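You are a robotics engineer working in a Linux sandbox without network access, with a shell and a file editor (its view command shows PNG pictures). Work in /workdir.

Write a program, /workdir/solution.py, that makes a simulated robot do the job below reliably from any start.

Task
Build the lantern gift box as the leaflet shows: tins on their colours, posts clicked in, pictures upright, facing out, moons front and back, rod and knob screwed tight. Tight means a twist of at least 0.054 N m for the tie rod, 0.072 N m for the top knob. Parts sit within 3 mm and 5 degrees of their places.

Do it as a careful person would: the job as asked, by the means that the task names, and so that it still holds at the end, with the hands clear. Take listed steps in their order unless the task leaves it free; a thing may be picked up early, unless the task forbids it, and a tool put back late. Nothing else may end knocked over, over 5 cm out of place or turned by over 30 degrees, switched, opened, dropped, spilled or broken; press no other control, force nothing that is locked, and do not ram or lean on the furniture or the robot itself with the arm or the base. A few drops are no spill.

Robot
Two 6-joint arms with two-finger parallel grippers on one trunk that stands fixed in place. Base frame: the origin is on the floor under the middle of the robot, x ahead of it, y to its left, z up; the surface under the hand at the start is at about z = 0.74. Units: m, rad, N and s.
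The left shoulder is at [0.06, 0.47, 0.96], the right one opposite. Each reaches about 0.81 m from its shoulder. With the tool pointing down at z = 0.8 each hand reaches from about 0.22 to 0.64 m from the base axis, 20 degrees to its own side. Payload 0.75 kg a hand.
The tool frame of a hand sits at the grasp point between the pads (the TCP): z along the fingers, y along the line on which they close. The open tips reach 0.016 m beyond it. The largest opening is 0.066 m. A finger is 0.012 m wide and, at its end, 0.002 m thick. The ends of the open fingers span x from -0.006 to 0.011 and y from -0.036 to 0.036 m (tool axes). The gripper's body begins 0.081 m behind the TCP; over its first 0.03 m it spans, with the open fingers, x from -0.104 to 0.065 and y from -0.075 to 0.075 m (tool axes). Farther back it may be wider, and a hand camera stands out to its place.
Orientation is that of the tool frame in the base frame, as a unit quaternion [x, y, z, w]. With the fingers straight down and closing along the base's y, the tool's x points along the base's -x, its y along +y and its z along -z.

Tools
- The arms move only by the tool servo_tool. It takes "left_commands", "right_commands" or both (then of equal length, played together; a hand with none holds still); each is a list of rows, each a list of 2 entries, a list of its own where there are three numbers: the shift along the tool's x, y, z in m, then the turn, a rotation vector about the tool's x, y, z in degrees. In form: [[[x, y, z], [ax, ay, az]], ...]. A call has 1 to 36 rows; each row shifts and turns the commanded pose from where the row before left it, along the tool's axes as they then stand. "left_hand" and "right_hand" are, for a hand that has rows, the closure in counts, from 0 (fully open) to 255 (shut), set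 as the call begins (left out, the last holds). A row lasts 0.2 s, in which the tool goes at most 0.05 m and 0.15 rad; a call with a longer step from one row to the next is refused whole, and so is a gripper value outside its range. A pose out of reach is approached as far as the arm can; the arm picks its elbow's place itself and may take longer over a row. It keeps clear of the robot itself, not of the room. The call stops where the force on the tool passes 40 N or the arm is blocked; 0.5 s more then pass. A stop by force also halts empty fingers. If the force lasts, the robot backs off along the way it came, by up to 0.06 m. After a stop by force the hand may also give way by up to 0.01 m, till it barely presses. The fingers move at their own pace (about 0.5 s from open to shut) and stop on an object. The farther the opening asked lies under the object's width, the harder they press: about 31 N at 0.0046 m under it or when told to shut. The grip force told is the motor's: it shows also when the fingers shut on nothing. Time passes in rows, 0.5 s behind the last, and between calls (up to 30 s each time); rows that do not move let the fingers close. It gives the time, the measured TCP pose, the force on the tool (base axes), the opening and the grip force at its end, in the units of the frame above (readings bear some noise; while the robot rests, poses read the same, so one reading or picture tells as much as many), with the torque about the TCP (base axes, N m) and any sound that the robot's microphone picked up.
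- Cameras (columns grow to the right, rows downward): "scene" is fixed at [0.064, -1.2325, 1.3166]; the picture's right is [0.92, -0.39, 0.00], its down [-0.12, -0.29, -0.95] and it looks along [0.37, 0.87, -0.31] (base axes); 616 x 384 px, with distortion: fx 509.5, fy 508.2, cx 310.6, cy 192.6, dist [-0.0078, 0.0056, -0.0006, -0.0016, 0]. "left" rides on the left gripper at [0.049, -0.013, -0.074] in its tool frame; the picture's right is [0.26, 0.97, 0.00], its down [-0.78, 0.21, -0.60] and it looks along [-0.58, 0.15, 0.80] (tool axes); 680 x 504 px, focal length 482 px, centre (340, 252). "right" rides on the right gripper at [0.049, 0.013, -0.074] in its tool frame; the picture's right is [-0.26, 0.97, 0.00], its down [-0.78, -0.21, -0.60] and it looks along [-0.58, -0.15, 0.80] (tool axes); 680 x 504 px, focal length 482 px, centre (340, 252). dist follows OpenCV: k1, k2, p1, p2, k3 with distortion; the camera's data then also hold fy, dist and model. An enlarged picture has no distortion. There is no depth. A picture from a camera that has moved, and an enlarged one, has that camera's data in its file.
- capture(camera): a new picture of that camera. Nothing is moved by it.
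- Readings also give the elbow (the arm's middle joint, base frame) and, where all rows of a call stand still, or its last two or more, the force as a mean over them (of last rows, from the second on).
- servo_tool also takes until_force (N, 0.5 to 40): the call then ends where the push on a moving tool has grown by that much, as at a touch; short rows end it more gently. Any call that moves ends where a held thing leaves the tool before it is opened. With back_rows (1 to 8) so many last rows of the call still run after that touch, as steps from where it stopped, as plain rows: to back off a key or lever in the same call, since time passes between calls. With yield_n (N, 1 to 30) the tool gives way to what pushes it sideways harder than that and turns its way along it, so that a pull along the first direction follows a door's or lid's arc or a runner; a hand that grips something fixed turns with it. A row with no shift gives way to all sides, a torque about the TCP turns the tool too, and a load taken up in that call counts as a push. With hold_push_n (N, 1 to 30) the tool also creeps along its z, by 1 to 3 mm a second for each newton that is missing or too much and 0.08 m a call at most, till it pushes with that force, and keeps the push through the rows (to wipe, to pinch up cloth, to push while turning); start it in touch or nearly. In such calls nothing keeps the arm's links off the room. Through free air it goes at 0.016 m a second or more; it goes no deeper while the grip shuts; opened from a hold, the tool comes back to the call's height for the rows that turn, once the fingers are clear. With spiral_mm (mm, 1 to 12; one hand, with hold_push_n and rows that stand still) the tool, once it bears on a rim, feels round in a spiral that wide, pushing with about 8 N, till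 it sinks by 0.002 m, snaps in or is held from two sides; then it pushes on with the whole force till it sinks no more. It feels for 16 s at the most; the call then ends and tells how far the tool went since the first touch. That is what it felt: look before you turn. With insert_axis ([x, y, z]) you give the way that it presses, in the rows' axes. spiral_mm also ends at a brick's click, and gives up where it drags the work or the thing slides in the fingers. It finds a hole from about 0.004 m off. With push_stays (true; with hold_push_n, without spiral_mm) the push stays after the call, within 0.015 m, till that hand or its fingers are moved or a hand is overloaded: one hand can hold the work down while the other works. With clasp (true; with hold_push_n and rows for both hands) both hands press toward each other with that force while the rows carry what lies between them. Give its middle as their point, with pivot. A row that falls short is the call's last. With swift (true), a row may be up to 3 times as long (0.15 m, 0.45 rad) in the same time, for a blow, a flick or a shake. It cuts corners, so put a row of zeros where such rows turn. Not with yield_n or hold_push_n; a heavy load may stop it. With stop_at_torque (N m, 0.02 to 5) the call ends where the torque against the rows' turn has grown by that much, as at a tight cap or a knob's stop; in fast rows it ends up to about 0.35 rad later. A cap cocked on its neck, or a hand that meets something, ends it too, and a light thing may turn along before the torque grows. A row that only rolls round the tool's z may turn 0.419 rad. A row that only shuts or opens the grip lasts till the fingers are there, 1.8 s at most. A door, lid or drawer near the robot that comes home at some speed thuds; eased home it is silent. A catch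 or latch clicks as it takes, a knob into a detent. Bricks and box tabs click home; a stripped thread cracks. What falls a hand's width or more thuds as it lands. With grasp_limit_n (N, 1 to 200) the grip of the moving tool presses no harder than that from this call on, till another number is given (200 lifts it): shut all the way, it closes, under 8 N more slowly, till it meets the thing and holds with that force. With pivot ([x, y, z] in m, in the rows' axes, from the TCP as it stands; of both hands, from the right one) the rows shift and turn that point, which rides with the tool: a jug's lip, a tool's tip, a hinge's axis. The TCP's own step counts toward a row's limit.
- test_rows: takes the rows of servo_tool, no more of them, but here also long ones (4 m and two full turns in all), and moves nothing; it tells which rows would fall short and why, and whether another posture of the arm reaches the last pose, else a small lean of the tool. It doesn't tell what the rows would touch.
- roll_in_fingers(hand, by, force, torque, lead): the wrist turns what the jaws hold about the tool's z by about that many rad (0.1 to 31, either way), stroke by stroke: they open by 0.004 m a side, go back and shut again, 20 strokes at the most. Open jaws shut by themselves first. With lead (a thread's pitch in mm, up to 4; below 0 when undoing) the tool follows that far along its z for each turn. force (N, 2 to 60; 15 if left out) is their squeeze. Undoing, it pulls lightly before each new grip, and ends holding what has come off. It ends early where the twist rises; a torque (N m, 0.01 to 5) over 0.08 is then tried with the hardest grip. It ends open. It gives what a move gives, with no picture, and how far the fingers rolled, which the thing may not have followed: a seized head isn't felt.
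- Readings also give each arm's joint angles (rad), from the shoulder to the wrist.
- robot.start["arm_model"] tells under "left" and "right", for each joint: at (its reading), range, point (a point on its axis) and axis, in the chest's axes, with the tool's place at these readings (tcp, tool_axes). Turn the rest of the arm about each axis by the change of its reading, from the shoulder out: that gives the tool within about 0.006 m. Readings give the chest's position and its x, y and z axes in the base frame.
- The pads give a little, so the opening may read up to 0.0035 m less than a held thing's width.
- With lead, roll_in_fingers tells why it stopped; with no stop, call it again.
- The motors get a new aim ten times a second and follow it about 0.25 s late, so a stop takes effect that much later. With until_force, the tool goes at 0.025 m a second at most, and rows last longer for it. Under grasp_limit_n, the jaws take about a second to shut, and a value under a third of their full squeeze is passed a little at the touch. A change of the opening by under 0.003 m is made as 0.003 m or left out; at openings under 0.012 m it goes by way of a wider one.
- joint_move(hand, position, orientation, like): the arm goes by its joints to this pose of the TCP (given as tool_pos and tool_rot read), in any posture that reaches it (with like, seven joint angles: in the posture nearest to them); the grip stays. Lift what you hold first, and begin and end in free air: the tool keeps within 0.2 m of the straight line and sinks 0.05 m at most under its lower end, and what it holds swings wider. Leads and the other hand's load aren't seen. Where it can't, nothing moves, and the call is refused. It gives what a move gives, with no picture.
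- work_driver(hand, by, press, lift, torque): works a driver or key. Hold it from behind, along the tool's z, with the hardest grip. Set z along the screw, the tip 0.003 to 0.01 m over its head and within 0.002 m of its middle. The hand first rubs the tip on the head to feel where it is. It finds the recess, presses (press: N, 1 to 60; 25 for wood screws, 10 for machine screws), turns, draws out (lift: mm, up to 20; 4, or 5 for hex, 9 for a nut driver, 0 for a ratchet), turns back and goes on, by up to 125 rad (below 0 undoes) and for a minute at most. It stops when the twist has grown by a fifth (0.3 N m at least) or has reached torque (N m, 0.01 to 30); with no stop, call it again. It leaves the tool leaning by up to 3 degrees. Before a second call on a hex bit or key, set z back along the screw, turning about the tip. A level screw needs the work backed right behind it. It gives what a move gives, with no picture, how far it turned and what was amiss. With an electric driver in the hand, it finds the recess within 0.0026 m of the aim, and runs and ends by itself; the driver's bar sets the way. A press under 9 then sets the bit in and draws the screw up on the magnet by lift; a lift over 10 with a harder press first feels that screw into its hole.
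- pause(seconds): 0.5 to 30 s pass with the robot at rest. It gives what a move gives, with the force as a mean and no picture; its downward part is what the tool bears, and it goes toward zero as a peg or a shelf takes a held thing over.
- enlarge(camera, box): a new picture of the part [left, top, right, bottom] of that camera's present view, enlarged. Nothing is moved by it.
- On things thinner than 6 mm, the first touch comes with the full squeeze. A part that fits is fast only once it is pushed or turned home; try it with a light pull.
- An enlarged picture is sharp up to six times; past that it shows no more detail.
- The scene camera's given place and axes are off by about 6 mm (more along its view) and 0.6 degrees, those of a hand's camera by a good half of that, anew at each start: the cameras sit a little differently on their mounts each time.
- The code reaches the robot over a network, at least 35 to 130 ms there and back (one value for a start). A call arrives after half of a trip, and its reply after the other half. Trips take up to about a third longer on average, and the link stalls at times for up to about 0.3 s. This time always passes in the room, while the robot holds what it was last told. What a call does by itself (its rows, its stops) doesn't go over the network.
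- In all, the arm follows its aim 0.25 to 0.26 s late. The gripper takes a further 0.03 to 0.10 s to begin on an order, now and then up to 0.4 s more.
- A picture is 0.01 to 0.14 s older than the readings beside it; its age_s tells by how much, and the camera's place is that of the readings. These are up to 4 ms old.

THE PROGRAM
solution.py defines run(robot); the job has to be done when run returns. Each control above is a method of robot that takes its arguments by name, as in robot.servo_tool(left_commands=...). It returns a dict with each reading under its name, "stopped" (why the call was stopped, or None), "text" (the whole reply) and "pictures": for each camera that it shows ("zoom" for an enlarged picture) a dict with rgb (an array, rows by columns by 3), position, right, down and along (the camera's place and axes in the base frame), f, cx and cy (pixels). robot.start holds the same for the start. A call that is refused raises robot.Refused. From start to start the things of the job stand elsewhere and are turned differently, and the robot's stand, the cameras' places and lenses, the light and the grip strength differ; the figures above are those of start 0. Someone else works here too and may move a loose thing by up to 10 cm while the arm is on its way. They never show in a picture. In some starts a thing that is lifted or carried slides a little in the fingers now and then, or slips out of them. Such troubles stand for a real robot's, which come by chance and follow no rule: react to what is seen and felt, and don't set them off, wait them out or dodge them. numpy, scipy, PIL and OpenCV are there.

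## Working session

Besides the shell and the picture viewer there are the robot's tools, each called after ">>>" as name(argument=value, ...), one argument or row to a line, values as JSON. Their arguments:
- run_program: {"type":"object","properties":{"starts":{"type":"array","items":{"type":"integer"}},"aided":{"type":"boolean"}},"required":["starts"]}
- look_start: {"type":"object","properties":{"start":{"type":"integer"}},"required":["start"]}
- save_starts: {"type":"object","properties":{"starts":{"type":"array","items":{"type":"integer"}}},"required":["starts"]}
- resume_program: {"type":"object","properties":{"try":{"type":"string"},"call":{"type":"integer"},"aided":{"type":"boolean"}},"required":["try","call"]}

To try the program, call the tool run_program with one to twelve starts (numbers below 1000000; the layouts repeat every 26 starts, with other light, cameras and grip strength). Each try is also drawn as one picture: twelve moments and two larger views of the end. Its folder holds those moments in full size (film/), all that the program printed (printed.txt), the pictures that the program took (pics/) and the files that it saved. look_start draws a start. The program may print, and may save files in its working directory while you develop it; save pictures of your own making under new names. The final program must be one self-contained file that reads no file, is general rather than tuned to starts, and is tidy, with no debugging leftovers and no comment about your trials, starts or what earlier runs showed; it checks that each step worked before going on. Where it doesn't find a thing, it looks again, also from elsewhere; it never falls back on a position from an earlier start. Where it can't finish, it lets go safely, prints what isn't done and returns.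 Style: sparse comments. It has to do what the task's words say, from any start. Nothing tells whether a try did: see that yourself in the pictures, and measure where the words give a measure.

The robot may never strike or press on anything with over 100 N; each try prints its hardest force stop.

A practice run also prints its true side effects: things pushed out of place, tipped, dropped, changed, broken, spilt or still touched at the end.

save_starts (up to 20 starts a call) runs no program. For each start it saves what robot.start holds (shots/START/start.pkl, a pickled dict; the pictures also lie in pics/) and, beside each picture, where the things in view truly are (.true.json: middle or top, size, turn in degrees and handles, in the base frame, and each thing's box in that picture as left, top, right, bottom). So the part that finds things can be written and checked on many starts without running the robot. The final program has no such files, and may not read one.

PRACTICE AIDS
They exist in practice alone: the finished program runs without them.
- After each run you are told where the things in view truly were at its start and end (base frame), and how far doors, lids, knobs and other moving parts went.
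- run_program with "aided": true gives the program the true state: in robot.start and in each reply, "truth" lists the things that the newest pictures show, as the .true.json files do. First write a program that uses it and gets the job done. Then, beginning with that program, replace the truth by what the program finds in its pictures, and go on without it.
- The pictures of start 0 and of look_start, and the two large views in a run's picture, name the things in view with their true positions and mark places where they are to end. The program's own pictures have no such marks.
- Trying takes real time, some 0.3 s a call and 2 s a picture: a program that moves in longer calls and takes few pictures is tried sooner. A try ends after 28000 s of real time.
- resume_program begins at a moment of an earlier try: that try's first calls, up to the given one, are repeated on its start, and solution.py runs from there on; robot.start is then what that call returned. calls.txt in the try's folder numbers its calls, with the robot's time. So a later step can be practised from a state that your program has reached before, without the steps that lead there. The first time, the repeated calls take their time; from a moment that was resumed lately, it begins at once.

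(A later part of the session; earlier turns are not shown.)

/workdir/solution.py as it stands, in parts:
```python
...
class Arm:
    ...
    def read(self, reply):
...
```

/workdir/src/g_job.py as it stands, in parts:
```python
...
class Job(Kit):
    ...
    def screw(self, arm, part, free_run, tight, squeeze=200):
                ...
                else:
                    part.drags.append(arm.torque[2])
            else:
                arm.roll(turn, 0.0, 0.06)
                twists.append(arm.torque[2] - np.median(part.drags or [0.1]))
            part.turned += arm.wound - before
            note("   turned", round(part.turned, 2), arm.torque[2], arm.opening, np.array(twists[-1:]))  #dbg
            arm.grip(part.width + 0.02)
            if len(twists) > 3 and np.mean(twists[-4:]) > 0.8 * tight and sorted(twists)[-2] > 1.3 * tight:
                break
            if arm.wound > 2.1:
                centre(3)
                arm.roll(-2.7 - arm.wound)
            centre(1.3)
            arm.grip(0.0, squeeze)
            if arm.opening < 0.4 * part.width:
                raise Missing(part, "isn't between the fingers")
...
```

```bash
cd /workdir; sed -i 's/sorted(twists)\[-2\] > 1.3 \* tight/sorted(twists)[-3] > 1.3 * tight/' src/g_job.py; grep -n "sorted(twists)" src/g_job.py; python build.py dev/aided.py dev/res.py dev/drop.py dev/e24.py; python -c "import ast;ast.parse(open('solution.py').read())"; cat dev/drop.py dev/res.py dev/aided.py dev/full.py
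```

```text
495:            if len(twists) > 3 and np.mean(twists[-4:]) > 0.8 * tight and sorted(twists)[-3] > 1.3 * tight:
DROP={}; RNG=np.random.default_rng()
_follow=Arm.follow
def follow(s,path,*a,**k):
    if s.load is not None and DROP:
        fr=[f.function for f in __import__('inspect').stack(0)[1:5]]
        kind,share=DROP['kind'],DROP.get('share')
        if kind=='late' and fr[0]=='travel': DROP['kind']='way'
        elif (kind=='lift' and fr[0]=='lift') or (kind in('way','end') and fr[0]=='travel'):
            DROP.clear(); n=len(path) if kind=='end' else max(1,int(len(path)*(share or RNG.uniform(.4 if kind=='lift' else .1,1))))
            _follow(s,path[:n],still=1)
            part,s.load=s.load,None; part.attach(None); note('DROP',part.name,kind,part.place)
            s.grip(part.width+.012); s.grip(0.0); s.aimed=None; s.rebase()
            raise Missing(part,'was dropped on purpose')
    return _follow(s,path,*a,**k)
Arm.follow=follow
def dropping(job,which,chance,last,cap=260,kinds=(.35,.6,.05)):
    steps=job.steps()
    while job.done<last:
        K=job.done; note('STEP',K,steps[K][0]); c=CALLS[0]; CAP[0]=c+cap+100*(K in(12,19))
        if K in which and RNG.random()<chance: DROP.update(kind=RNG.choice(['lift','way','end'],p=kinds))
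        if 13<=K<=16 and DROP.get('kind')=='way' and RNG.random()<.35: DROP['kind']='late'
        armed=dict(DROP)
        try: trouble=job.persist(steps[K][1])
        except Enough: trouble='capped'
        DROP.clear(); CAP[0]=1e9
        if armed or trouble: note('OUTCOME',steps[K][0],armed.get('kind'),trouble or 'ok',CALLS[0]-c)
        if trouble:
            print(steps[K][0],trouble)
            save(job,f'fail{K}')
            break
        job.done+=1; save(job,f'step{job.done}')
    for arm in job.arms: job.let_go(arm)
class Enough(BaseException): pass
CAP=[1e9]; _call=Arm.call
def call(s,*a,**k):
    if CALLS[0]>CAP[0]: CAP[0]=1e9; raise Enough()
    return _call(s,*a,**k)
Arm.call=call
_find_part=Kit.find_part
def find_part(s,part):
    _find_part(s,part); save(s,f'found{CALLS[0]}')
Kit.find_part=find_part
_capture=Arm.capture
def capture(s,keep=False):
    CALLS[0] += 1
    r=s.robot.capture(camera=s.side); picture=r["pictures"][s.side]
    TRUTH[:]=r.get('truth',[])
    hand, camera = s.ghost(s.q)[:2]
    return View(picture, camera, [hand]) if keep else View(picture, s.camera)
TRUTH=[]; Arm.capture=capture
_study=Kit.study
def study(s,views,part,last):
    r=_study(s,views,part,last); c=apply(part.pose,part.shape.ball[0])
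    t=[t for t in TRUTH if part.name in t['name']]
    if t:
        t=min(t,key=lambda t:norm(np.array(t['centre'])-c)); note('   TRUTH',r,t['name'],t['centre'],t['yaw'],'err',(c-t['centre'])/MM,'axis',part.pose[:3,2],part.parent and part.parent.name)
    return r
Kit.study=study
def pick(robot,paths):
    q=np.array(robot.start['left_joint angles'])[JOINTS]
    best=min(paths,key=lambda p:norm(restore(robot,'/workdir/runs/'+p).left.reading-q))
    job=restore(robot,'/workdir/runs/'+best)
    for t in job.tins: t.shape=tin_shape()
    for p in job.panels: p.shape=panel_shape('moon' if p in job.moons else 'blossoms')
    note('RESTORED',best); return job,best
def upto(job,n):
    steps=job.steps; job.steps=lambda:steps()[:n]
    global save
    _save=save
    def save(j,name):
        s=j.__dict__.pop('steps'); _save(j,name); j.steps=s
def guess(job,robot):
    g=lambda n:truths(robot,n)
    b=g('lantern base')[0]; job.base=Body('base',base_shape(),level(*b['centre'][:2],.742,b['yaw']*DEG))
    posts=np.array(sorted([t['centre'] for t in g('corner post')],key=lambda c:c[1])); rod=np.array(g('tie rod')[0]['centre'])
    d=rod-posts[0]; yaw=np.arctan2(-d[0],d[1]); c=(posts.sum(0)+rod)/5
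    rack=job.rack=Body('rack',rack_shape(),level(c[0],c[1],.74,yaw))
    job.tins=[Body('tin',tin_shape(),frame(np.array(p)*MM),rack) for p in TIN_SLOTS]
    job.posts=[Body('post',post_shape(),frame(np.array(p)*MM),rack) for p in POST_SLOTS]
    job.rod=Body('rod',rod_shape(),frame(np.array(ROD_SLOT)*MM),rack)
    job.panels=[Body('panel',panel_shape(),frame(np.array(p)*MM,rot(EY*DEG*(2.7 if p[0]>100 else 0))),rack) for p in PANEL_SLOTS]
    job.roofs=[]
    for n,h,t in (('large roof',LARGE_ROOF,0),('small roof',SMALL_ROOF,0)):
        b=g(n)[0]; job.roofs.append(Body(n,roof_shape(*h),level(*b['centre'][:2],.749,b['yaw']*DEG)))
    job.things=[job.base,rack,job.rod]+job.tins+job.posts+job.panels+job.roofs
def survey(job):
    L,R=job.arms
    job.rest(R)
    stock=job.tins+job.posts+[job.rod,job.rack]+job.panels[:2]
    for arm,body,tg,focus,views in ((L,job.rack,stock,apply(job.rack.T,(-.02,0,.08)),[((-30,),.36,(0,)),((-85,-70),.33,(10,)),((15,0),.36,(25,10)),((-40,),.3,(30,20))]),
            (R,job.base,[job.base],job.base.place+[0,0,.03],[((40,),.33,(0,10)),((100,85),.3,(10,20)),((-5,10),.3,(20,10)),((50,),.24,(35,25))])):
        V=[]
        for az,d,t in views:
            job.travel(arm,job.viewpoint(arm,focus,az,(d,d+.05),t),still=4); v=arm.capture(); V.append((v,arm.reply))
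        job.measure_mount(arm,[v for v,_ in V])
        for v,r in V:
            arm.read(r)
            if job.sight(arm,v,body,tg,60): job.calibration.solve()
        note(arm.side,arm.offsets/DEG,job.calibration.misses)
        if arm is L: job.rest(L)
def save(job,name):
    class P(pickle.Pickler):
        def persistent_id(s,o): return 'robot' if o is job.left.robot else None
        def reducer_override(s,o):
            if isinstance(o,type) and o.__module__=='<run_path>': return eval,('__import__("builtins").CLASSES["%s"]'%o.__name__,)
            return NotImplemented
    keep=[getattr(a,'reply',None) for a in job.arms]
    for a in job.arms: a.reply=None
    P(open(name+'.pkl','wb')).dump((CALLS[0],job))
    for a,k in zip(job.arms,keep): a.reply=k
    note('SAVED',name,'real',round(time.time()-T0))
def restore(robot,path):
    import builtins; builtins.CLASSES=globals()
    class U(pickle.Unpickler):
        def persistent_load(s,p): return robot
    CALLS[0],job=U(open(path,'rb')).load()
    for a in job.arms: a.__dict__.setdefault('aimed',None)
    job.room.shape=room_shape()
    for a in job.arms: a.chain.sense=np.sign(a.chain.axes[5] @ a.chain.tool[:3, 2])
    job.__dict__.setdefault('knob',Body('knob',knob_shape()))
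    for r,h in zip(job.roofs,(LARGE_ROOF,SMALL_ROOF)): r.shape=roof_shape(*h)
    for b in job.things:
        f={'post':post_shape,'rod':rod_shape,'base':base_shape,'knob':knob_shape,'rack':rack_shape}.get(b.name)
        if f: b.shape=f()
    return job
T0=time.time()
def bench(job):
    L,R=job.arms
    job.slide_base(); c=job.base.place+[0,0,.03]
    job.calibrate(R,job.base,[job.base],c,[((70,),.28,(15,)),((130,120),.28,(10,))]); job.rest(R)
    job.calibrate(L,job.base,[job.base],c,[((-70,),.28,(15,)),((-130,-120),.28,(10,))])
    note(L.offsets/DEG,R.offsets/DEG,job.calibration.misses); note(job.base.place*1000,yaw_of(job.base.T)/DEG,job.rack.place*1000)
run=guarded(run)
```

>>> run_program(
  starts=[163,164,165,166,167,168,169,170,171,172,173,174],
  aided=true,
)

```text
start 163: the program ran to its end; ended at 435 s after 170 calls; force stops 0; side effects: none; picture: runs/073_start163/film.png
truly, at the start (base frame, m): lantern base middle [0.556, -0.121, 0.76], turned -3.0 degrees; tea tin middle [0.451, 0.116, 0.799], turned -87.0 degrees; tea tin middle [0.444, 0.252, 0.799], turned -87.0 degrees; tea tin middle [0.454, 0.048, 0.799], turned -87.0 degrees; tea tin middle [0.447, 0.184, 0.799], turned -87.0 degrees; moon panel middle [0.601, 0.225, 0.815], turned -87.0 degrees; blossom panel middle [0.607, 0.089, 0.815], turned -87.0 degrees; moon panel middle [0.663, 0.228, 0.815], turned -87.0 degrees; blossom panel middle [0.67, 0.092, 0.815], turned -87.0 degrees; large roof middle [0.624, -0.365, 0.775], turned -84.0 degrees; small roof middle [0.451, -0.34, 0.766], turned -84.0 degrees; corner post middle [0.521, 0.205, 0.825], turned -87.0 degrees; corner post middle [0.524, 0.153, 0.825], turned -87.0 degrees; corner post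 middle [0.526, 0.101, 0.825], turned -87.0 degrees; corner post middle [0.529, 0.049, 0.825], turned -87.0 degrees; tie rod middle [0.519, 0.257, 0.852], turned -87.0 degrees
truly, at the end (base frame, m): lantern base middle [0.282, -0.005, 0.76], turned 0.0 degrees; tea tin middle [0.451, 0.116, 0.799], turned -87.0 degrees; tea tin middle [0.444, 0.252, 0.799], turned -87.0 degrees; tea tin middle [0.454, 0.048, 0.799], turned -87.0 degrees; tea tin middle [0.447, 0.184, 0.799], turned -87.0 degrees; moon panel middle [0.601, 0.225, 0.815], turned -87.0 degrees; blossom panel middle [0.607, 0.089, 0.815], turned -87.0 degrees; moon panel middle [0.663, 0.228, 0.815], turned -87.0 degrees; blossom panel middle [0.67, 0.093, 0.815], turned -87.0 degrees; large roof middle [0.565, -0.081, 0.775], turned -81.0 degrees; small roof middle [0.451, -0.34, 0.766], turned -84.0 degrees; corner post middle [0.521, 0.205, 0.825], turned -87.0 degrees; corner post middle [0.524, 0.153, 0.825], turned -87.0 degrees; corner post middle [0.526, 0.102, 0.825], turned -87.0 degrees; corner post middle [0.529, 0.05, 0.825], turned -87.0 degrees; tie rod middle [0.519, 0.257, 0.852], turned -87.0 degrees

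start 164: the program ran to its end; ended at 654 s after 233 calls; force stops 0; side effects: none; picture: runs/073_start164/film.png
truly, at the start (base frame, m): lantern base middle [0.543, -0.003, 0.76], turned -96.0 degrees; tea tin middle [0.449, 0.223, 0.799], turned -92.0 degrees; tea tin middle [0.454, 0.359, 0.799], turned -92.0 degrees; tea tin middle [0.446, 0.155, 0.799], turned -92.0 degrees; tea tin middle [0.451, 0.291, 0.799], turned -92.0 degrees; moon panel middle [0.607, 0.319, 0.815], turned -92.0 degrees; blossom panel middle [0.602, 0.183, 0.815], turned -92.0 degrees; moon panel middle [0.67, 0.316, 0.815], turned -92.0 degrees; blossom panel middle [0.665, 0.181, 0.815], turned -92.0 degrees; large roof middle [0.62, -0.26, 0.775], turned -100.0 degrees; small roof middle [0.46, -0.19, 0.766], turned -100.0 degrees; corner post middle [0.527, 0.306, 0.825], turned -92.0 degrees; corner post middle [0.525, 0.254, 0.825], turned -92.0 degrees; corner post middle [0.523, 0.202, 0.825], turned -92.0 degrees; corner post middle [0.521, 0.15, 0.825], turned -92.0 degrees; tie rod middle [0.529, 0.358, 0.852], turned -92.0 degrees
truly, at the end (base frame, m): lantern base middle [0.282, 0.0, 0.76], turned -89.0 degrees; tea tin middle [0.449, 0.223, 0.799], turned -92.0 degrees; tea tin middle [0.454, 0.359, 0.799], turned -92.0 degrees; tea tin middle [0.446, 0.155, 0.799], turned -92.0 degrees; tea tin middle [0.451, 0.291, 0.799], turned -92.0 degrees; moon panel middle [0.607, 0.319, 0.815], turned -92.0 degrees; blossom panel middle [0.602, 0.183, 0.815], turned -92.0 degrees; moon panel middle [0.67, 0.316, 0.815], turned -92.0 degrees; blossom panel middle [0.665, 0.181, 0.815], turned -92.0 degrees; large roof middle [0.62, -0.26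, 0.775], turned -100.0 degrees; small roof middle [0.551, -0.055, 0.757], turned 6.0 degrees; corner post middle [0.527, 0.306, 0.825], turned -92.0 degrees; corner post middle [0.525, 0.254, 0.825], turned -92.0 degrees; corner post middle [0.523, 0.202, 0.825], turned -92.0 degrees; corner post middle [0.521, 0.15, 0.825], turned -92.0 degrees; tie rod middle [0.529, 0.358, 0.852], turned -92.0 degrees

start 165: the program ran to its end; ended at 209 s after 103 calls; force stops 0; side effects: lb roof0 is still touched; picture: runs/073_start165/film.png
truly, at the start (base frame, m): lantern base middle [0.516, -0.008, 0.76], turned -91.0 degrees; tea tin middle [0.442, 0.211, 0.799], turned -92.0 degrees; tea tin middle [0.445, 0.347, 0.799], turned -92.0 degrees; tea tin middle [0.44, 0.143, 0.799], turned -92.0 degrees; tea tin middle [0.443, 0.279, 0.799], turned -92.0 degrees; moon panel middle [0.599, 0.308, 0.815], turned -92.0 degrees; blossom panel middle [0.596, 0.172, 0.815], turned -92.0 degrees; moon panel middle [0.662, 0.307, 0.815], turned -92.0 degrees; blossom panel middle [0.658, 0.171, 0.815], turned -92.0 degrees; large roof middle [0.637, -0.246, 0.775], turned -91.0 degrees; small roof middle [0.422, -0.196, 0.766], turned -167.0 degrees; corner post middle [0.519, 0.295, 0.825], turned -92.0 degrees; corner post middle [0.517, 0.243, 0.825], turned -92.0 degrees; corner post middle [0.516, 0.191, 0.825], turned -92.0 degrees; corner post middle [0.515, 0.139, 0.825], turned -92.0 degrees; tie rod middle [0.52, 0.347, 0.852], turned -92.0 degrees
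truly, at the end (base frame, m): lantern base middle [0.284, 0.001, 0.76], turned -90.0 degrees; tea tin middle [0.442, 0.211, 0.799], turned -92.0 degrees; tea tin middle [0.445, 0.347, 0.799], turned -92.0 degrees; tea tin middle [0.44, 0.143, 0.799], turned -92.0 degrees; tea tin middle [0.443, 0.279, 0.799], turned -92.0 degrees; moon panel middle [0.599, 0.308, 0.815], turned -92.0 degrees; blossom panel middle [0.596, 0.172, 0.815], turned -92.0 degrees; blossom panel middle [0.658, 0.171, 0.815], turned -92.0 degrees; large roof middle [0.632, -0.249, 0.825], turned -91.0 degrees; small roof middle [0.422, -0.196, 0.766], turned -167.0 degrees; corner post middle [0.519, 0.295, 0.825], turned -92.0 degrees; corner post middle [0.517, 0.243, 0.825], turned -92.0 degrees; corner post middle [0.516, 0.191, 0.825], turned -92.0 degrees; tie rod middle [0.52, 0.347, 0.852], turned -92.0 degrees; top knob middle [0.471, -0.313, 0.767], turned -91.0 degrees; roof board middle [0.572, -0.245, 0.747], turned -91.0 degrees
TypeError: unsupported operand type(s) for -: 'NoneType' and 'float'

start 166: the program ran to its end; ended at 876 s after 318 calls; force stops 0; side effects: none; picture: runs/073_start166/film.png
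truly, at the start (base frame, m): lantern base middle [0.533, 0.0, 0.76], turned 88.0 degrees; tea tin middle [0.455, 0.226, 0.799], turned -90.0 degrees; tea tin middle [0.455, 0.362, 0.799], turned -90.0 degrees; tea tin middle [0.455, 0.158, 0.799], turned -90.0 degrees; tea tin middle [0.455, 0.294, 0.799], turned -90.0 degrees; moon panel middle [0.61, 0.328, 0.815], turned -90.0 degrees; blossom panel middle [0.61, 0.192, 0.815], turned -90.0 degrees; moon panel middle [0.673, 0.328, 0.815], turned -90.0 degrees; blossom panel middle [0.673, 0.192, 0.815], turned -90.0 degrees; large roof middle [0.64, -0.245, 0.775], turned -90.0 degrees; small roof middle [0.428, -0.168, 0.766], turned 96.0 degrees; corner post middle [0.53, 0.312, 0.825], turned -90.0 degrees; corner post middle [0.53, 0.26, 0.825], turned -90.0 degrees; corner post middle [0.53, 0.208, 0.825], turned -90.0 degrees; corner post middle [0.53, 0.156, 0.825], turned -90.0 degrees; tie rod middle [0.53, 0.364, 0.852], turned -90.0 degrees
truly, at the end (base frame, m): lantern base middle [0.272, 0.003, 0.76], turned 87.0 degrees; tea tin middle [0.455, 0.226, 0.799], turned -90.0 degrees; tea tin middle [0.455, 0.362, 0.799], turned -90.0 degrees; tea tin middle [0.455, 0.158, 0.799], turned -90.0 degrees; tea tin middle [0.455, 0.294, 0.799], turned -90.0 degrees; moon panel middle [0.61, 0.328, 0.815], turned -90.0 degrees; blossom panel middle [0.61, 0.192, 0.815], turned -90.0 degrees; moon panel middle [0.673, 0.328, 0.815], turned -90.0 degrees; blossom panel middle [0.673, 0.192, 0.815], turned -90.0 degrees; large roof middle [0.64, -0.245, 0.775], turned -90.0 degrees; small roof middle [0.294, -0.407, 0.757], turned 103.0 degrees; corner post middle [0.53, 0.312, 0.825], turned -90.0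 degrees; corner post middle [0.53, 0.26, 0.825], turned -90.0 degrees; corner post middle [0.53, 0.208, 0.825], turned -90.0 degrees; corner post middle [0.53, 0.156, 0.825], turned -90.0 degrees; tie rod middle [0.53, 0.364, 0.852], turned -90.0 degrees

start 167: the program ran to its end; ended at 220 s after 109 calls; force stops 0; side effects: lb roof0 is still touched; picture: runs/073_start167/film.png
truly, at the start (base frame, m): lantern base middle [0.616, -0.118, 0.76], turned 178.0 degrees; tea tin middle [0.455, 0.126, 0.799], turned -90.0 degrees; tea tin middle [0.455, 0.262, 0.799], turned -90.0 degrees; tea tin middle [0.455, 0.058, 0.799], turned -90.0 degrees; tea tin middle [0.455, 0.194, 0.799], turned -90.0 degrees; moon panel middle [0.61, 0.228, 0.815], turned -90.0 degrees; blossom panel middle [0.61, 0.092, 0.815], turned -90.0 degrees; moon panel middle [0.673, 0.228, 0.815], turned -90.0 degrees; blossom panel middle [0.673, 0.092, 0.815], turned -90.0 degrees; large roof middle [0.625, -0.343, 0.775], turned -89.0 degrees; small roof middle [0.44, -0.27, 0.766], turned 84.0 degrees; corner post middle [0.53, 0.212, 0.825], turned -90.0 degrees; corner post middle [0.53, 0.16, 0.825], turned -90.0 degrees; corner post middle [0.53, 0.108, 0.825], turned -90.0 degrees; corner post middle [0.53, 0.056, 0.825], turned -90.0 degrees; tie rod middle [0.53, 0.264, 0.852], turned -90.0 degrees
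truly, at the end (base frame, m): lantern base middle [0.277, 0.004, 0.76], turned -179.0 degrees; tea tin middle [0.455, 0.126, 0.799], turned -90.0 degrees; tea tin middle [0.455, 0.262, 0.799], turned -90.0 degrees; tea tin middle [0.455, 0.058, 0.799], turned -90.0 degrees; tea tin middle [0.455, 0.194, 0.799], turned -90.0 degrees; moon panel middle [0.61, 0.228, 0.815], turned -90.0 degrees; blossom panel middle [0.61, 0.092, 0.815], turned -90.0 degrees; moon panel middle [0.673, 0.228, 0.815], turned -90.0 degrees; blossom panel middle [0.673, 0.092, 0.815], turned -90.0 degrees; large roof middle [0.621, -0.345, 0.826], turned -89.0 degrees; small roof middle [0.44, -0.27, 0.766], turned 84.0 degrees; corner post middle [0.53, 0.212, 0.825], turned -90.0 degrees; corner post middle [0.53, 0.16, 0.825], turned -90.0 degrees; corner post middle [0.53, 0.108, 0.825], turned -90.0 degrees; corner post middle [0.53, 0.056, 0.825], turned -90.0 degrees; tie rod middle [0.53, 0.264, 0.852], turned -90.0 degrees
TypeError: unsupported operand type(s) for -: 'NoneType' and 'float'

start 168: the program ran to its end; ended at 465 s after 168 calls; force stops 0; side effects: lb roof1 is still touched; picture: runs/073_start168/film.png
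truly, at the start (base frame, m): lantern base middle [0.492, -0.101, 0.76], turned -102.0 degrees; tea tin middle [0.468, 0.124, 0.799], turned -87.0 degrees; tea tin middle [0.462, 0.26, 0.799], turned -87.0 degrees; tea tin middle [0.471, 0.056, 0.799], turned -87.0 degrees; tea tin middle [0.465, 0.192, 0.799], turned -87.0 degrees; moon panel middle [0.619, 0.232, 0.815], turned -87.0 degrees; blossom panel middle [0.625, 0.097, 0.815], turned -87.0 degrees; moon panel middle [0.681, 0.235, 0.815], turned -87.0 degrees; blossom panel middle [0.687, 0.099, 0.815], turned -87.0 degrees; large roof middle [0.593, -0.395, 0.775], turned 89.0 degrees; small roof middle [0.426, -0.298, 0.766], turned 99.0 degrees; corner post middle [0.539, 0.213, 0.825], turned -87.0 degrees; corner post middle [0.542, 0.161, 0.825], turned -87.0 degrees; corner post middle [0.544, 0.109, 0.825], turned -87.0 degrees; corner post middle [0.546, 0.057, 0.825], turned -87.0 degrees; tie rod middle [0.537, 0.265, 0.852], turned -87.0 degrees
truly, at the end (base frame, m): lantern base middle [0.273, 0.001, 0.76], turned -92.0 degrees; tea tin middle [0.471, 0.056, 0.799], turned -87.0 degrees; moon panel middle [0.619, 0.232, 0.815], turned -87.0 degrees; blossom panel middle [0.625, 0.097, 0.815], turned -87.0 degrees; moon panel middle [0.681, 0.235, 0.815], turned -87.0 degrees; blossom panel middle [0.687, 0.099, 0.815], turned -87.0 degrees; large roof middle [0.593, -0.395, 0.775], turned 89.0 degrees; small roof middle [0.303, -0.413, 0.819], turned 11.0 degrees; corner post middle [0.539, 0.213, 0.825], turned -87.0 degrees; corner post middle [0.542, 0.161, 0.825], turned -87.0 degrees; corner post middle [0.544, 0.109, 0.825], turned -87.0 degrees; corner post middle [0.546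, 0.057, 0.825], turned -87.0 degrees; tie rod middle [0.537, 0.265, 0.852], turned -87.0 degrees; top knob middle [0.457, -0.396, 0.763], turned 116.0 degrees; roof board middle [0.558, -0.364, 0.747], turned -91.0 degrees; orange t-shirt middle [0.47, 0.618, 0.776], its own corners (two of the hem, then the upper outer ends) [[0.475, 0.539, 0.745], [0.467, 0.611, 0.745], [0.569, 0.668, 0.745], [0.394, 0.563, 0.745]], the middle of its top edge [0.493, 0.702, 0.749], 20% lying open
TypeError: unsupported operand type(s) for -: 'NoneType' and 'float'

start 169: the program ran to its end; ended at 534 s after 192 calls; force stops 0; side effects: none; picture: runs/073_start169/film.png
truly, at the start (base frame, m): lantern base middle [0.492, -0.108, 0.76], turned 11.0 degrees; tea tin middle [0.468, 0.118, 0.799], turned -84.0 degrees; tea tin middle [0.454, 0.253, 0.799], turned -84.0 degrees; tea tin middle [0.474, 0.05, 0.799], turned -84.0 degrees; tea tin middle [0.461, 0.185, 0.799], turned -84.0 degrees; moon panel middle [0.612, 0.234, 0.815], turned -84.0 degrees; blossom panel middle [0.625, 0.099, 0.815], turned -84.0 degrees; moon panel middle [0.674, 0.24, 0.815], turned -84.0 degrees; blossom panel middle [0.688, 0.105, 0.815], turned -84.0 degrees; large roof middle [0.625, -0.344, 0.775], turned -90.0 degrees; small roof middle [0.426, -0.327, 0.766], turned 176.0 degrees; corner post middle [0.534, 0.211, 0.825], turned -84.0 degrees; corner post middle [0.539, 0.159, 0.825], turned -84.0 degrees; corner post middle [0.544, 0.107, 0.825], turned -84.0 degrees; corner post middle [0.549, 0.055, 0.825], turned -84.0 degrees; tie rod middle [0.529, 0.262, 0.852], turned -84.0 degrees
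truly, at the end (base frame, m): lantern base middle [0.288, -0.001, 0.76], turned -1.0 degrees; tea tin middle [0.468, 0.118, 0.799], turned -84.0 degrees; tea tin middle [0.454, 0.253, 0.799], turned -84.0 degrees; tea tin middle [0.474, 0.05, 0.799], turned -84.0 degrees; tea tin middle [0.461, 0.185, 0.799], turned -84.0 degrees; moon panel middle [0.612, 0.234, 0.815], turned -84.0 degrees; blossom panel middle [0.625, 0.099, 0.815], turned -84.0 degrees; moon panel middle [0.674, 0.24, 0.815], turned -84.0 degrees; blossom panel middle [0.688, 0.105, 0.815], turned -84.0 degrees; large roof middle [0.551, -0.144, 0.766], turned -89.0 degrees; small roof middle [0.427, -0.327, 0.766], turned 177.0 degrees; corner post middle [0.534, 0.211, 0.825], turned -84.0 degrees; corner post middle [0.539, 0.159, 0.825], turned -84.0 degrees; corner post middle [0.544, 0.107, 0.825], turned -84.0 degrees; corner post middle [0.549, 0.055, 0.825], turned -84.0 degrees; tie rod middle [0.529, 0.262, 0.852], turned -84.0 degrees

start 170: the program ran to its end; ended at 504 s after 198 calls; force stops 0; side effects: none; picture: runs/073_start170/film.png
truly, at the start (base frame, m): lantern base middle [0.5, -0.122, 0.76], turned 83.0 degrees; tea tin middle [0.47, 0.128, 0.799], turned -94.0 degrees; tea tin middle [0.479, 0.264, 0.799], turned -94.0 degrees; tea tin middle [0.465, 0.06, 0.799], turned -94.0 degrees; tea tin middle [0.474, 0.196, 0.799], turned -94.0 degrees; moon panel middle [0.631, 0.219, 0.815], turned -94.0 degrees; blossom panel middle [0.622, 0.083, 0.815], turned -94.0 degrees; moon panel middle [0.694, 0.215, 0.815], turned -94.0 degrees; blossom panel middle [0.685, 0.079, 0.815], turned -94.0 degrees; large roof middle [0.623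, -0.366, 0.775], turned -95.0 degrees; small roof middle [0.457, -0.31, 0.766], turned -95.0 degrees; corner post middle [0.551, 0.209, 0.825], turned -94.0 degrees; corner post middle [0.547, 0.157, 0.825], turned -94.0 degrees; corner post middle [0.543, 0.105, 0.825], turned -94.0 degrees; corner post middle [0.54, 0.053, 0.825], turned -94.0 degrees; tie rod middle [0.554, 0.26, 0.852], turned -94.0 degrees
truly, at the end (base frame, m): lantern base middle [0.283, 0.001, 0.76], turned 90.0 degrees; tea tin middle [0.47, 0.128, 0.799], turned -94.0 degrees; tea tin middle [0.479, 0.264, 0.799], turned -94.0 degrees; tea tin middle [0.465, 0.06, 0.799], turned -94.0 degrees; tea tin middle [0.474, 0.196, 0.799], turned -94.0 degrees; moon panel middle [0.631, 0.219, 0.815], turned -94.0 degrees; blossom panel middle [0.622, 0.083, 0.815], turned -94.0 degrees; moon panel middle [0.694, 0.215, 0.815], turned -94.0 degrees; blossom panel middle [0.685, 0.079, 0.815], turned -94.0 degrees; large roof middle [0.623, -0.366, 0.775], turned -95.0 degrees; small roof middle [0.563, -0.062, 0.757], turned 95.0 degrees; corner post middle [0.551, 0.209, 0.825], turned -94.0 degrees; corner post middle [0.547, 0.157, 0.825], turned -94.0 degrees; corner post middle [0.543, 0.105, 0.825], turned -94.0 degrees; corner post middle [0.54, 0.053, 0.825], turned -94.0 degrees; tie rod middle [0.554, 0.26, 0.852], turned -94.0 degrees

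start 171: the program ran to its end; ended at 938 s after 321 calls; force stops 0; side effects: none; picture: runs/073_start171/film.png
truly, at the start (base frame, m): lantern base middle [0.559, -0.065, 0.76], turned -93.0 degrees; tea tin middle [0.466, 0.17, 0.799], turned -90.0 degrees; tea tin middle [0.465, 0.306, 0.799], turned -90.0 degrees; tea tin middle [0.466, 0.102, 0.799], turned -90.0 degrees; tea tin middle [0.466, 0.238, 0.799], turned -90.0 degrees; moon panel middle [0.621, 0.273, 0.815], turned -90.0 degrees; blossom panel middle [0.621, 0.137, 0.815], turned -90.0 degrees; moon panel middle [0.683, 0.273, 0.815], turned -90.0 degrees; blossom panel middle [0.684, 0.137, 0.815], turned -90.0 degrees; large roof middle [0.623, -0.322, 0.775], turned -95.0 degrees; small roof middle [0.435, -0.245, 0.766], turned -24.0 degrees; corner post middle [0.541, 0.256, 0.825], turned -90.0 degrees; corner post middle [0.541, 0.204, 0.825], turned -90.0 degrees; corner post middle [0.541, 0.152, 0.825], turned -90.0 degrees; corner post middle [0.541, 0.1, 0.825], turned -90.0 degrees; tie rod middle [0.54, 0.308, 0.852], turned -90.0 degrees
truly, at the end (base frame, m): lantern base middle [0.278, 0.002, 0.76], turned -94.0 degrees; tea tin middle [0.466, 0.17, 0.799], turned -90.0 degrees; tea tin middle [0.465, 0.306, 0.799], turned -90.0 degrees; tea tin middle [0.466, 0.102, 0.799], turned -90.0 degrees; tea tin middle [0.466, 0.238, 0.799], turned -90.0 degrees; moon panel middle [0.621, 0.273, 0.815], turned -90.0 degrees; blossom panel middle [0.621, 0.137, 0.815], turned -90.0 degrees; moon panel middle [0.683, 0.273, 0.815], turned -90.0 degrees; blossom panel middle [0.684, 0.137, 0.815], turned -90.0 degrees; large roof middle [0.623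, -0.322, 0.775], turned -95.0 degrees; small roof middle [0.302, -0.406, 0.757], turned -80.0 degrees; corner post middle [0.541, 0.256, 0.825], turned -90.0 degrees; corner post middle [0.541, 0.204, 0.825], turned -90.0 degrees; corner post middle [0.541, 0.152, 0.825], turned -90.0 degrees; corner post middle [0.541, 0.1, 0.825], turned -90.0 degrees; tie rod middle [0.54, 0.308, 0.852], turned -90.0 degrees

start 172: the program ran to its end; ended at 1058 s after 316 calls; force stops 0; side effects: none; picture: runs/073_start172/film.png
truly, at the start (base frame, m): lantern base middle [0.548, -0.067, 0.76], turned -159.0 degrees; tea tin middle [0.455, 0.176, 0.799], turned -90.0 degrees; tea tin middle [0.455, 0.312, 0.799], turned -90.0 degrees; tea tin middle [0.455, 0.108, 0.799], turned -90.0 degrees; tea tin middle [0.455, 0.244, 0.799], turned -90.0 degrees; moon panel middle [0.61, 0.278, 0.815], turned -90.0 degrees; blossom panel middle [0.61, 0.142, 0.815], turned -90.0 degrees; moon panel middle [0.673, 0.278, 0.815], turned -90.0 degrees; blossom panel middle [0.673, 0.142, 0.815], turned -90.0 degrees; large roof middle [0.626, -0.321, 0.775], turned -93.0 degrees; small roof middle [0.459, -0.269, 0.766], turned -93.0 degrees; corner post middle [0.53, 0.262, 0.825], turned -90.0 degrees; corner post middle [0.53, 0.21, 0.825], turned -90.0 degrees; corner post middle [0.53, 0.158, 0.825], turned -90.0 degrees; corner post middle [0.53, 0.106, 0.825], turned -90.0 degrees; tie rod middle [0.53, 0.314, 0.852], turned -90.0 degrees
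truly, at the end (base frame, m): lantern base middle [0.286, 0.003, 0.76], turned 179.0 degrees; tea tin middle [0.455, 0.176, 0.799], turned -90.0 degrees; tea tin middle [0.455, 0.312, 0.799], turned -90.0 degrees; tea tin middle [0.455, 0.108, 0.799], turned -90.0 degrees; tea tin middle [0.455, 0.244, 0.799], turned -90.0 degrees; moon panel middle [0.61, 0.278, 0.815], turned -90.0 degrees; blossom panel middle [0.61, 0.142, 0.815], turned -90.0 degrees; moon panel middle [0.673, 0.278, 0.815], turned -90.0 degrees; blossom panel middle [0.673, 0.142, 0.815], turned -90.0 degrees; large roof middle [0.318, -0.405, 0.771], turned -47.0 degrees; small roof middle [0.462, -0.273, 0.766], turned -91.0 degrees; corner post middle [0.53, 0.262, 0.825], turned -90.0 degrees; corner post middle [0.53, 0.21, 0.825], turned -90.0 degrees; corner post middle [0.53, 0.158, 0.825], turned -90.0 degrees; corner post middle [0.53, 0.106, 0.825], turned -90.0 degrees; tie rod middle [0.53, 0.314, 0.852], turned -90.0 degrees

start 173: the program ran to its end; ended at 146 s after 74 calls; force stops 0; side effects: lb roof0 is still touched; picture: runs/073_start173/film.png
truly, at the start (base frame, m): lantern base middle [0.527, -0.011, 0.76], turned -103.0 degrees; tea tin middle [0.446, 0.222, 0.799], turned -92.0 degrees; tea tin middle [0.451, 0.358, 0.799], turned -92.0 degrees; tea tin middle [0.443, 0.154, 0.799], turned -92.0 degrees; tea tin middle [0.448, 0.29, 0.799], turned -92.0 degrees; moon panel middle [0.605, 0.318, 0.815], turned -92.0 degrees; blossom panel middle [0.599, 0.182, 0.815], turned -92.0 degrees; moon panel middle [0.667, 0.315, 0.815], turned -92.0 degrees; blossom panel middle [0.662, 0.179, 0.815], turned -92.0 degrees; large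 roof middle [0.64, -0.245, 0.775], turned -90.0 degrees; small roof middle [0.424, -0.194, 0.766], turned 87.0 degrees; corner post middle [0.524, 0.305, 0.825], turned -92.0 degrees; corner post middle [0.522, 0.253, 0.825], turned -92.0 degrees; corner post middle [0.52, 0.201, 0.825], turned -92.0 degrees; corner post middle [0.518, 0.149, 0.825], turned -92.0 degrees; tie rod middle [0.526, 0.357, 0.852], turned -92.0 degrees
truly, at the end (base frame, m): lantern base middle [0.282, -0.005, 0.76], turned -91.0 degrees; tea tin middle [0.446, 0.222, 0.799], turned -92.0 degrees; tea tin middle [0.451, 0.358, 0.799], turned -92.0 degrees; tea tin middle [0.443, 0.154, 0.799], turned -92.0 degrees; tea tin middle [0.448, 0.29, 0.799], turned -92.0 degrees; moon panel middle [0.605, 0.318, 0.815], turned -92.0 degrees; blossom panel middle [0.599, 0.182, 0.815], turned -92.0 degrees; moon panel middle [0.667, 0.315, 0.815], turned -92.0 degrees; blossom panel middle [0.662, 0.179, 0.815], turned -92.0 degrees; large roof middle [0.638, -0.247, 0.824], turned -90.0 degrees; small roof middle [0.424, -0.194, 0.766], turned 87.0 degrees; corner post middle [0.524, 0.305, 0.825], turned -92.0 degrees; corner post middle [0.522, 0.253, 0.825], turned -92.0 degrees; corner post middle [0.52, 0.201, 0.825], turned -92.0 degrees; corner post middle [0.518, 0.149, 0.825], turned -92.0 degrees; tie rod middle [0.526, 0.357, 0.852], turned -92.0 degrees
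TypeError: unsupported operand type(s) for -: 'NoneType' and 'float'

start 174: the program ran to its end; ended at 767 s after 244 calls; force stops 0; side effects: lb roof0 is still touched; picture: runs/073_start174/film.png
truly, at the start (base frame, m): lantern base middle [0.523, 0.002, 0.76], turned -176.0 degrees; tea tin middle [0.459, 0.224, 0.799], turned -89.0 degrees; tea tin middle [0.455, 0.36, 0.799], turned -89.0 degrees; tea tin middle [0.461, 0.156, 0.799], turned -89.0 degrees; tea tin middle [0.457, 0.292, 0.799], turned -89.0 degrees; moon panel middle [0.611, 0.33, 0.815], turned -89.0 degrees; blossom panel middle [0.615, 0.194, 0.815], turned -89.0 degrees; moon panel middle [0.674, 0.332, 0.815], turned -89.0 degrees; blossom panel middle [0.677, 0.196, 0.815], turned -89.0 degrees; large roof middle [0.64, -0.245, 0.775], turned -90.0 degrees; small roof middle [0.437, -0.19, 0.766], turned -120.0 degrees; corner post middle [0.532, 0.312, 0.825], turned -89.0 degrees; corner post middle [0.533, 0.26, 0.825], turned -89.0 degrees; corner post middle [0.534, 0.208, 0.825], turned -89.0 degrees; corner post middle [0.536, 0.156, 0.825], turned -89.0 degrees; tie rod middle [0.53, 0.364, 0.852], turned -89.0 degrees
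truly, at the end (base frame, m): lantern base middle [0.268, 0.001, 0.76], turned 178.0 degrees; tea tin middle [0.459, 0.224, 0.799], turned -89.0 degrees; tea tin middle [0.461, 0.156, 0.799], turned -89.0 degrees; tea tin middle [0.457, 0.292, 0.799], turned -89.0 degrees; moon panel middle [0.611, 0.33, 0.815], turned -89.0 degrees; blossom panel middle [0.615, 0.194, 0.815], turned -89.0 degrees; moon panel middle [0.674, 0.332, 0.815], turned -89.0 degrees; blossom panel middle [0.677, 0.196, 0.815], turned -89.0 degrees; large roof middle [0.547, -0.101, 0.829], turned -78.0 degrees; small roof middle [0.436, -0.194, 0.766], turned -117.0 degrees; corner post middle [0.532, 0.312, 0.825], turned -89.0 degrees; corner post middle [0.533, 0.26, 0.825], turned -89.0 degrees; corner post middle [0.534, 0.208, 0.825], turned -89.0 degrees; corner post middle [0.536, 0.156, 0.825], turned -89.0 degrees; tie rod middle [0.53, 0.364, 0.852], turned -89.0 degrees; top knob middle [0.459, -0.385, 0.754], turned 44.0 degrees
TypeError: unsupported operand type(s) for -: 'NoneType' and 'float'
```

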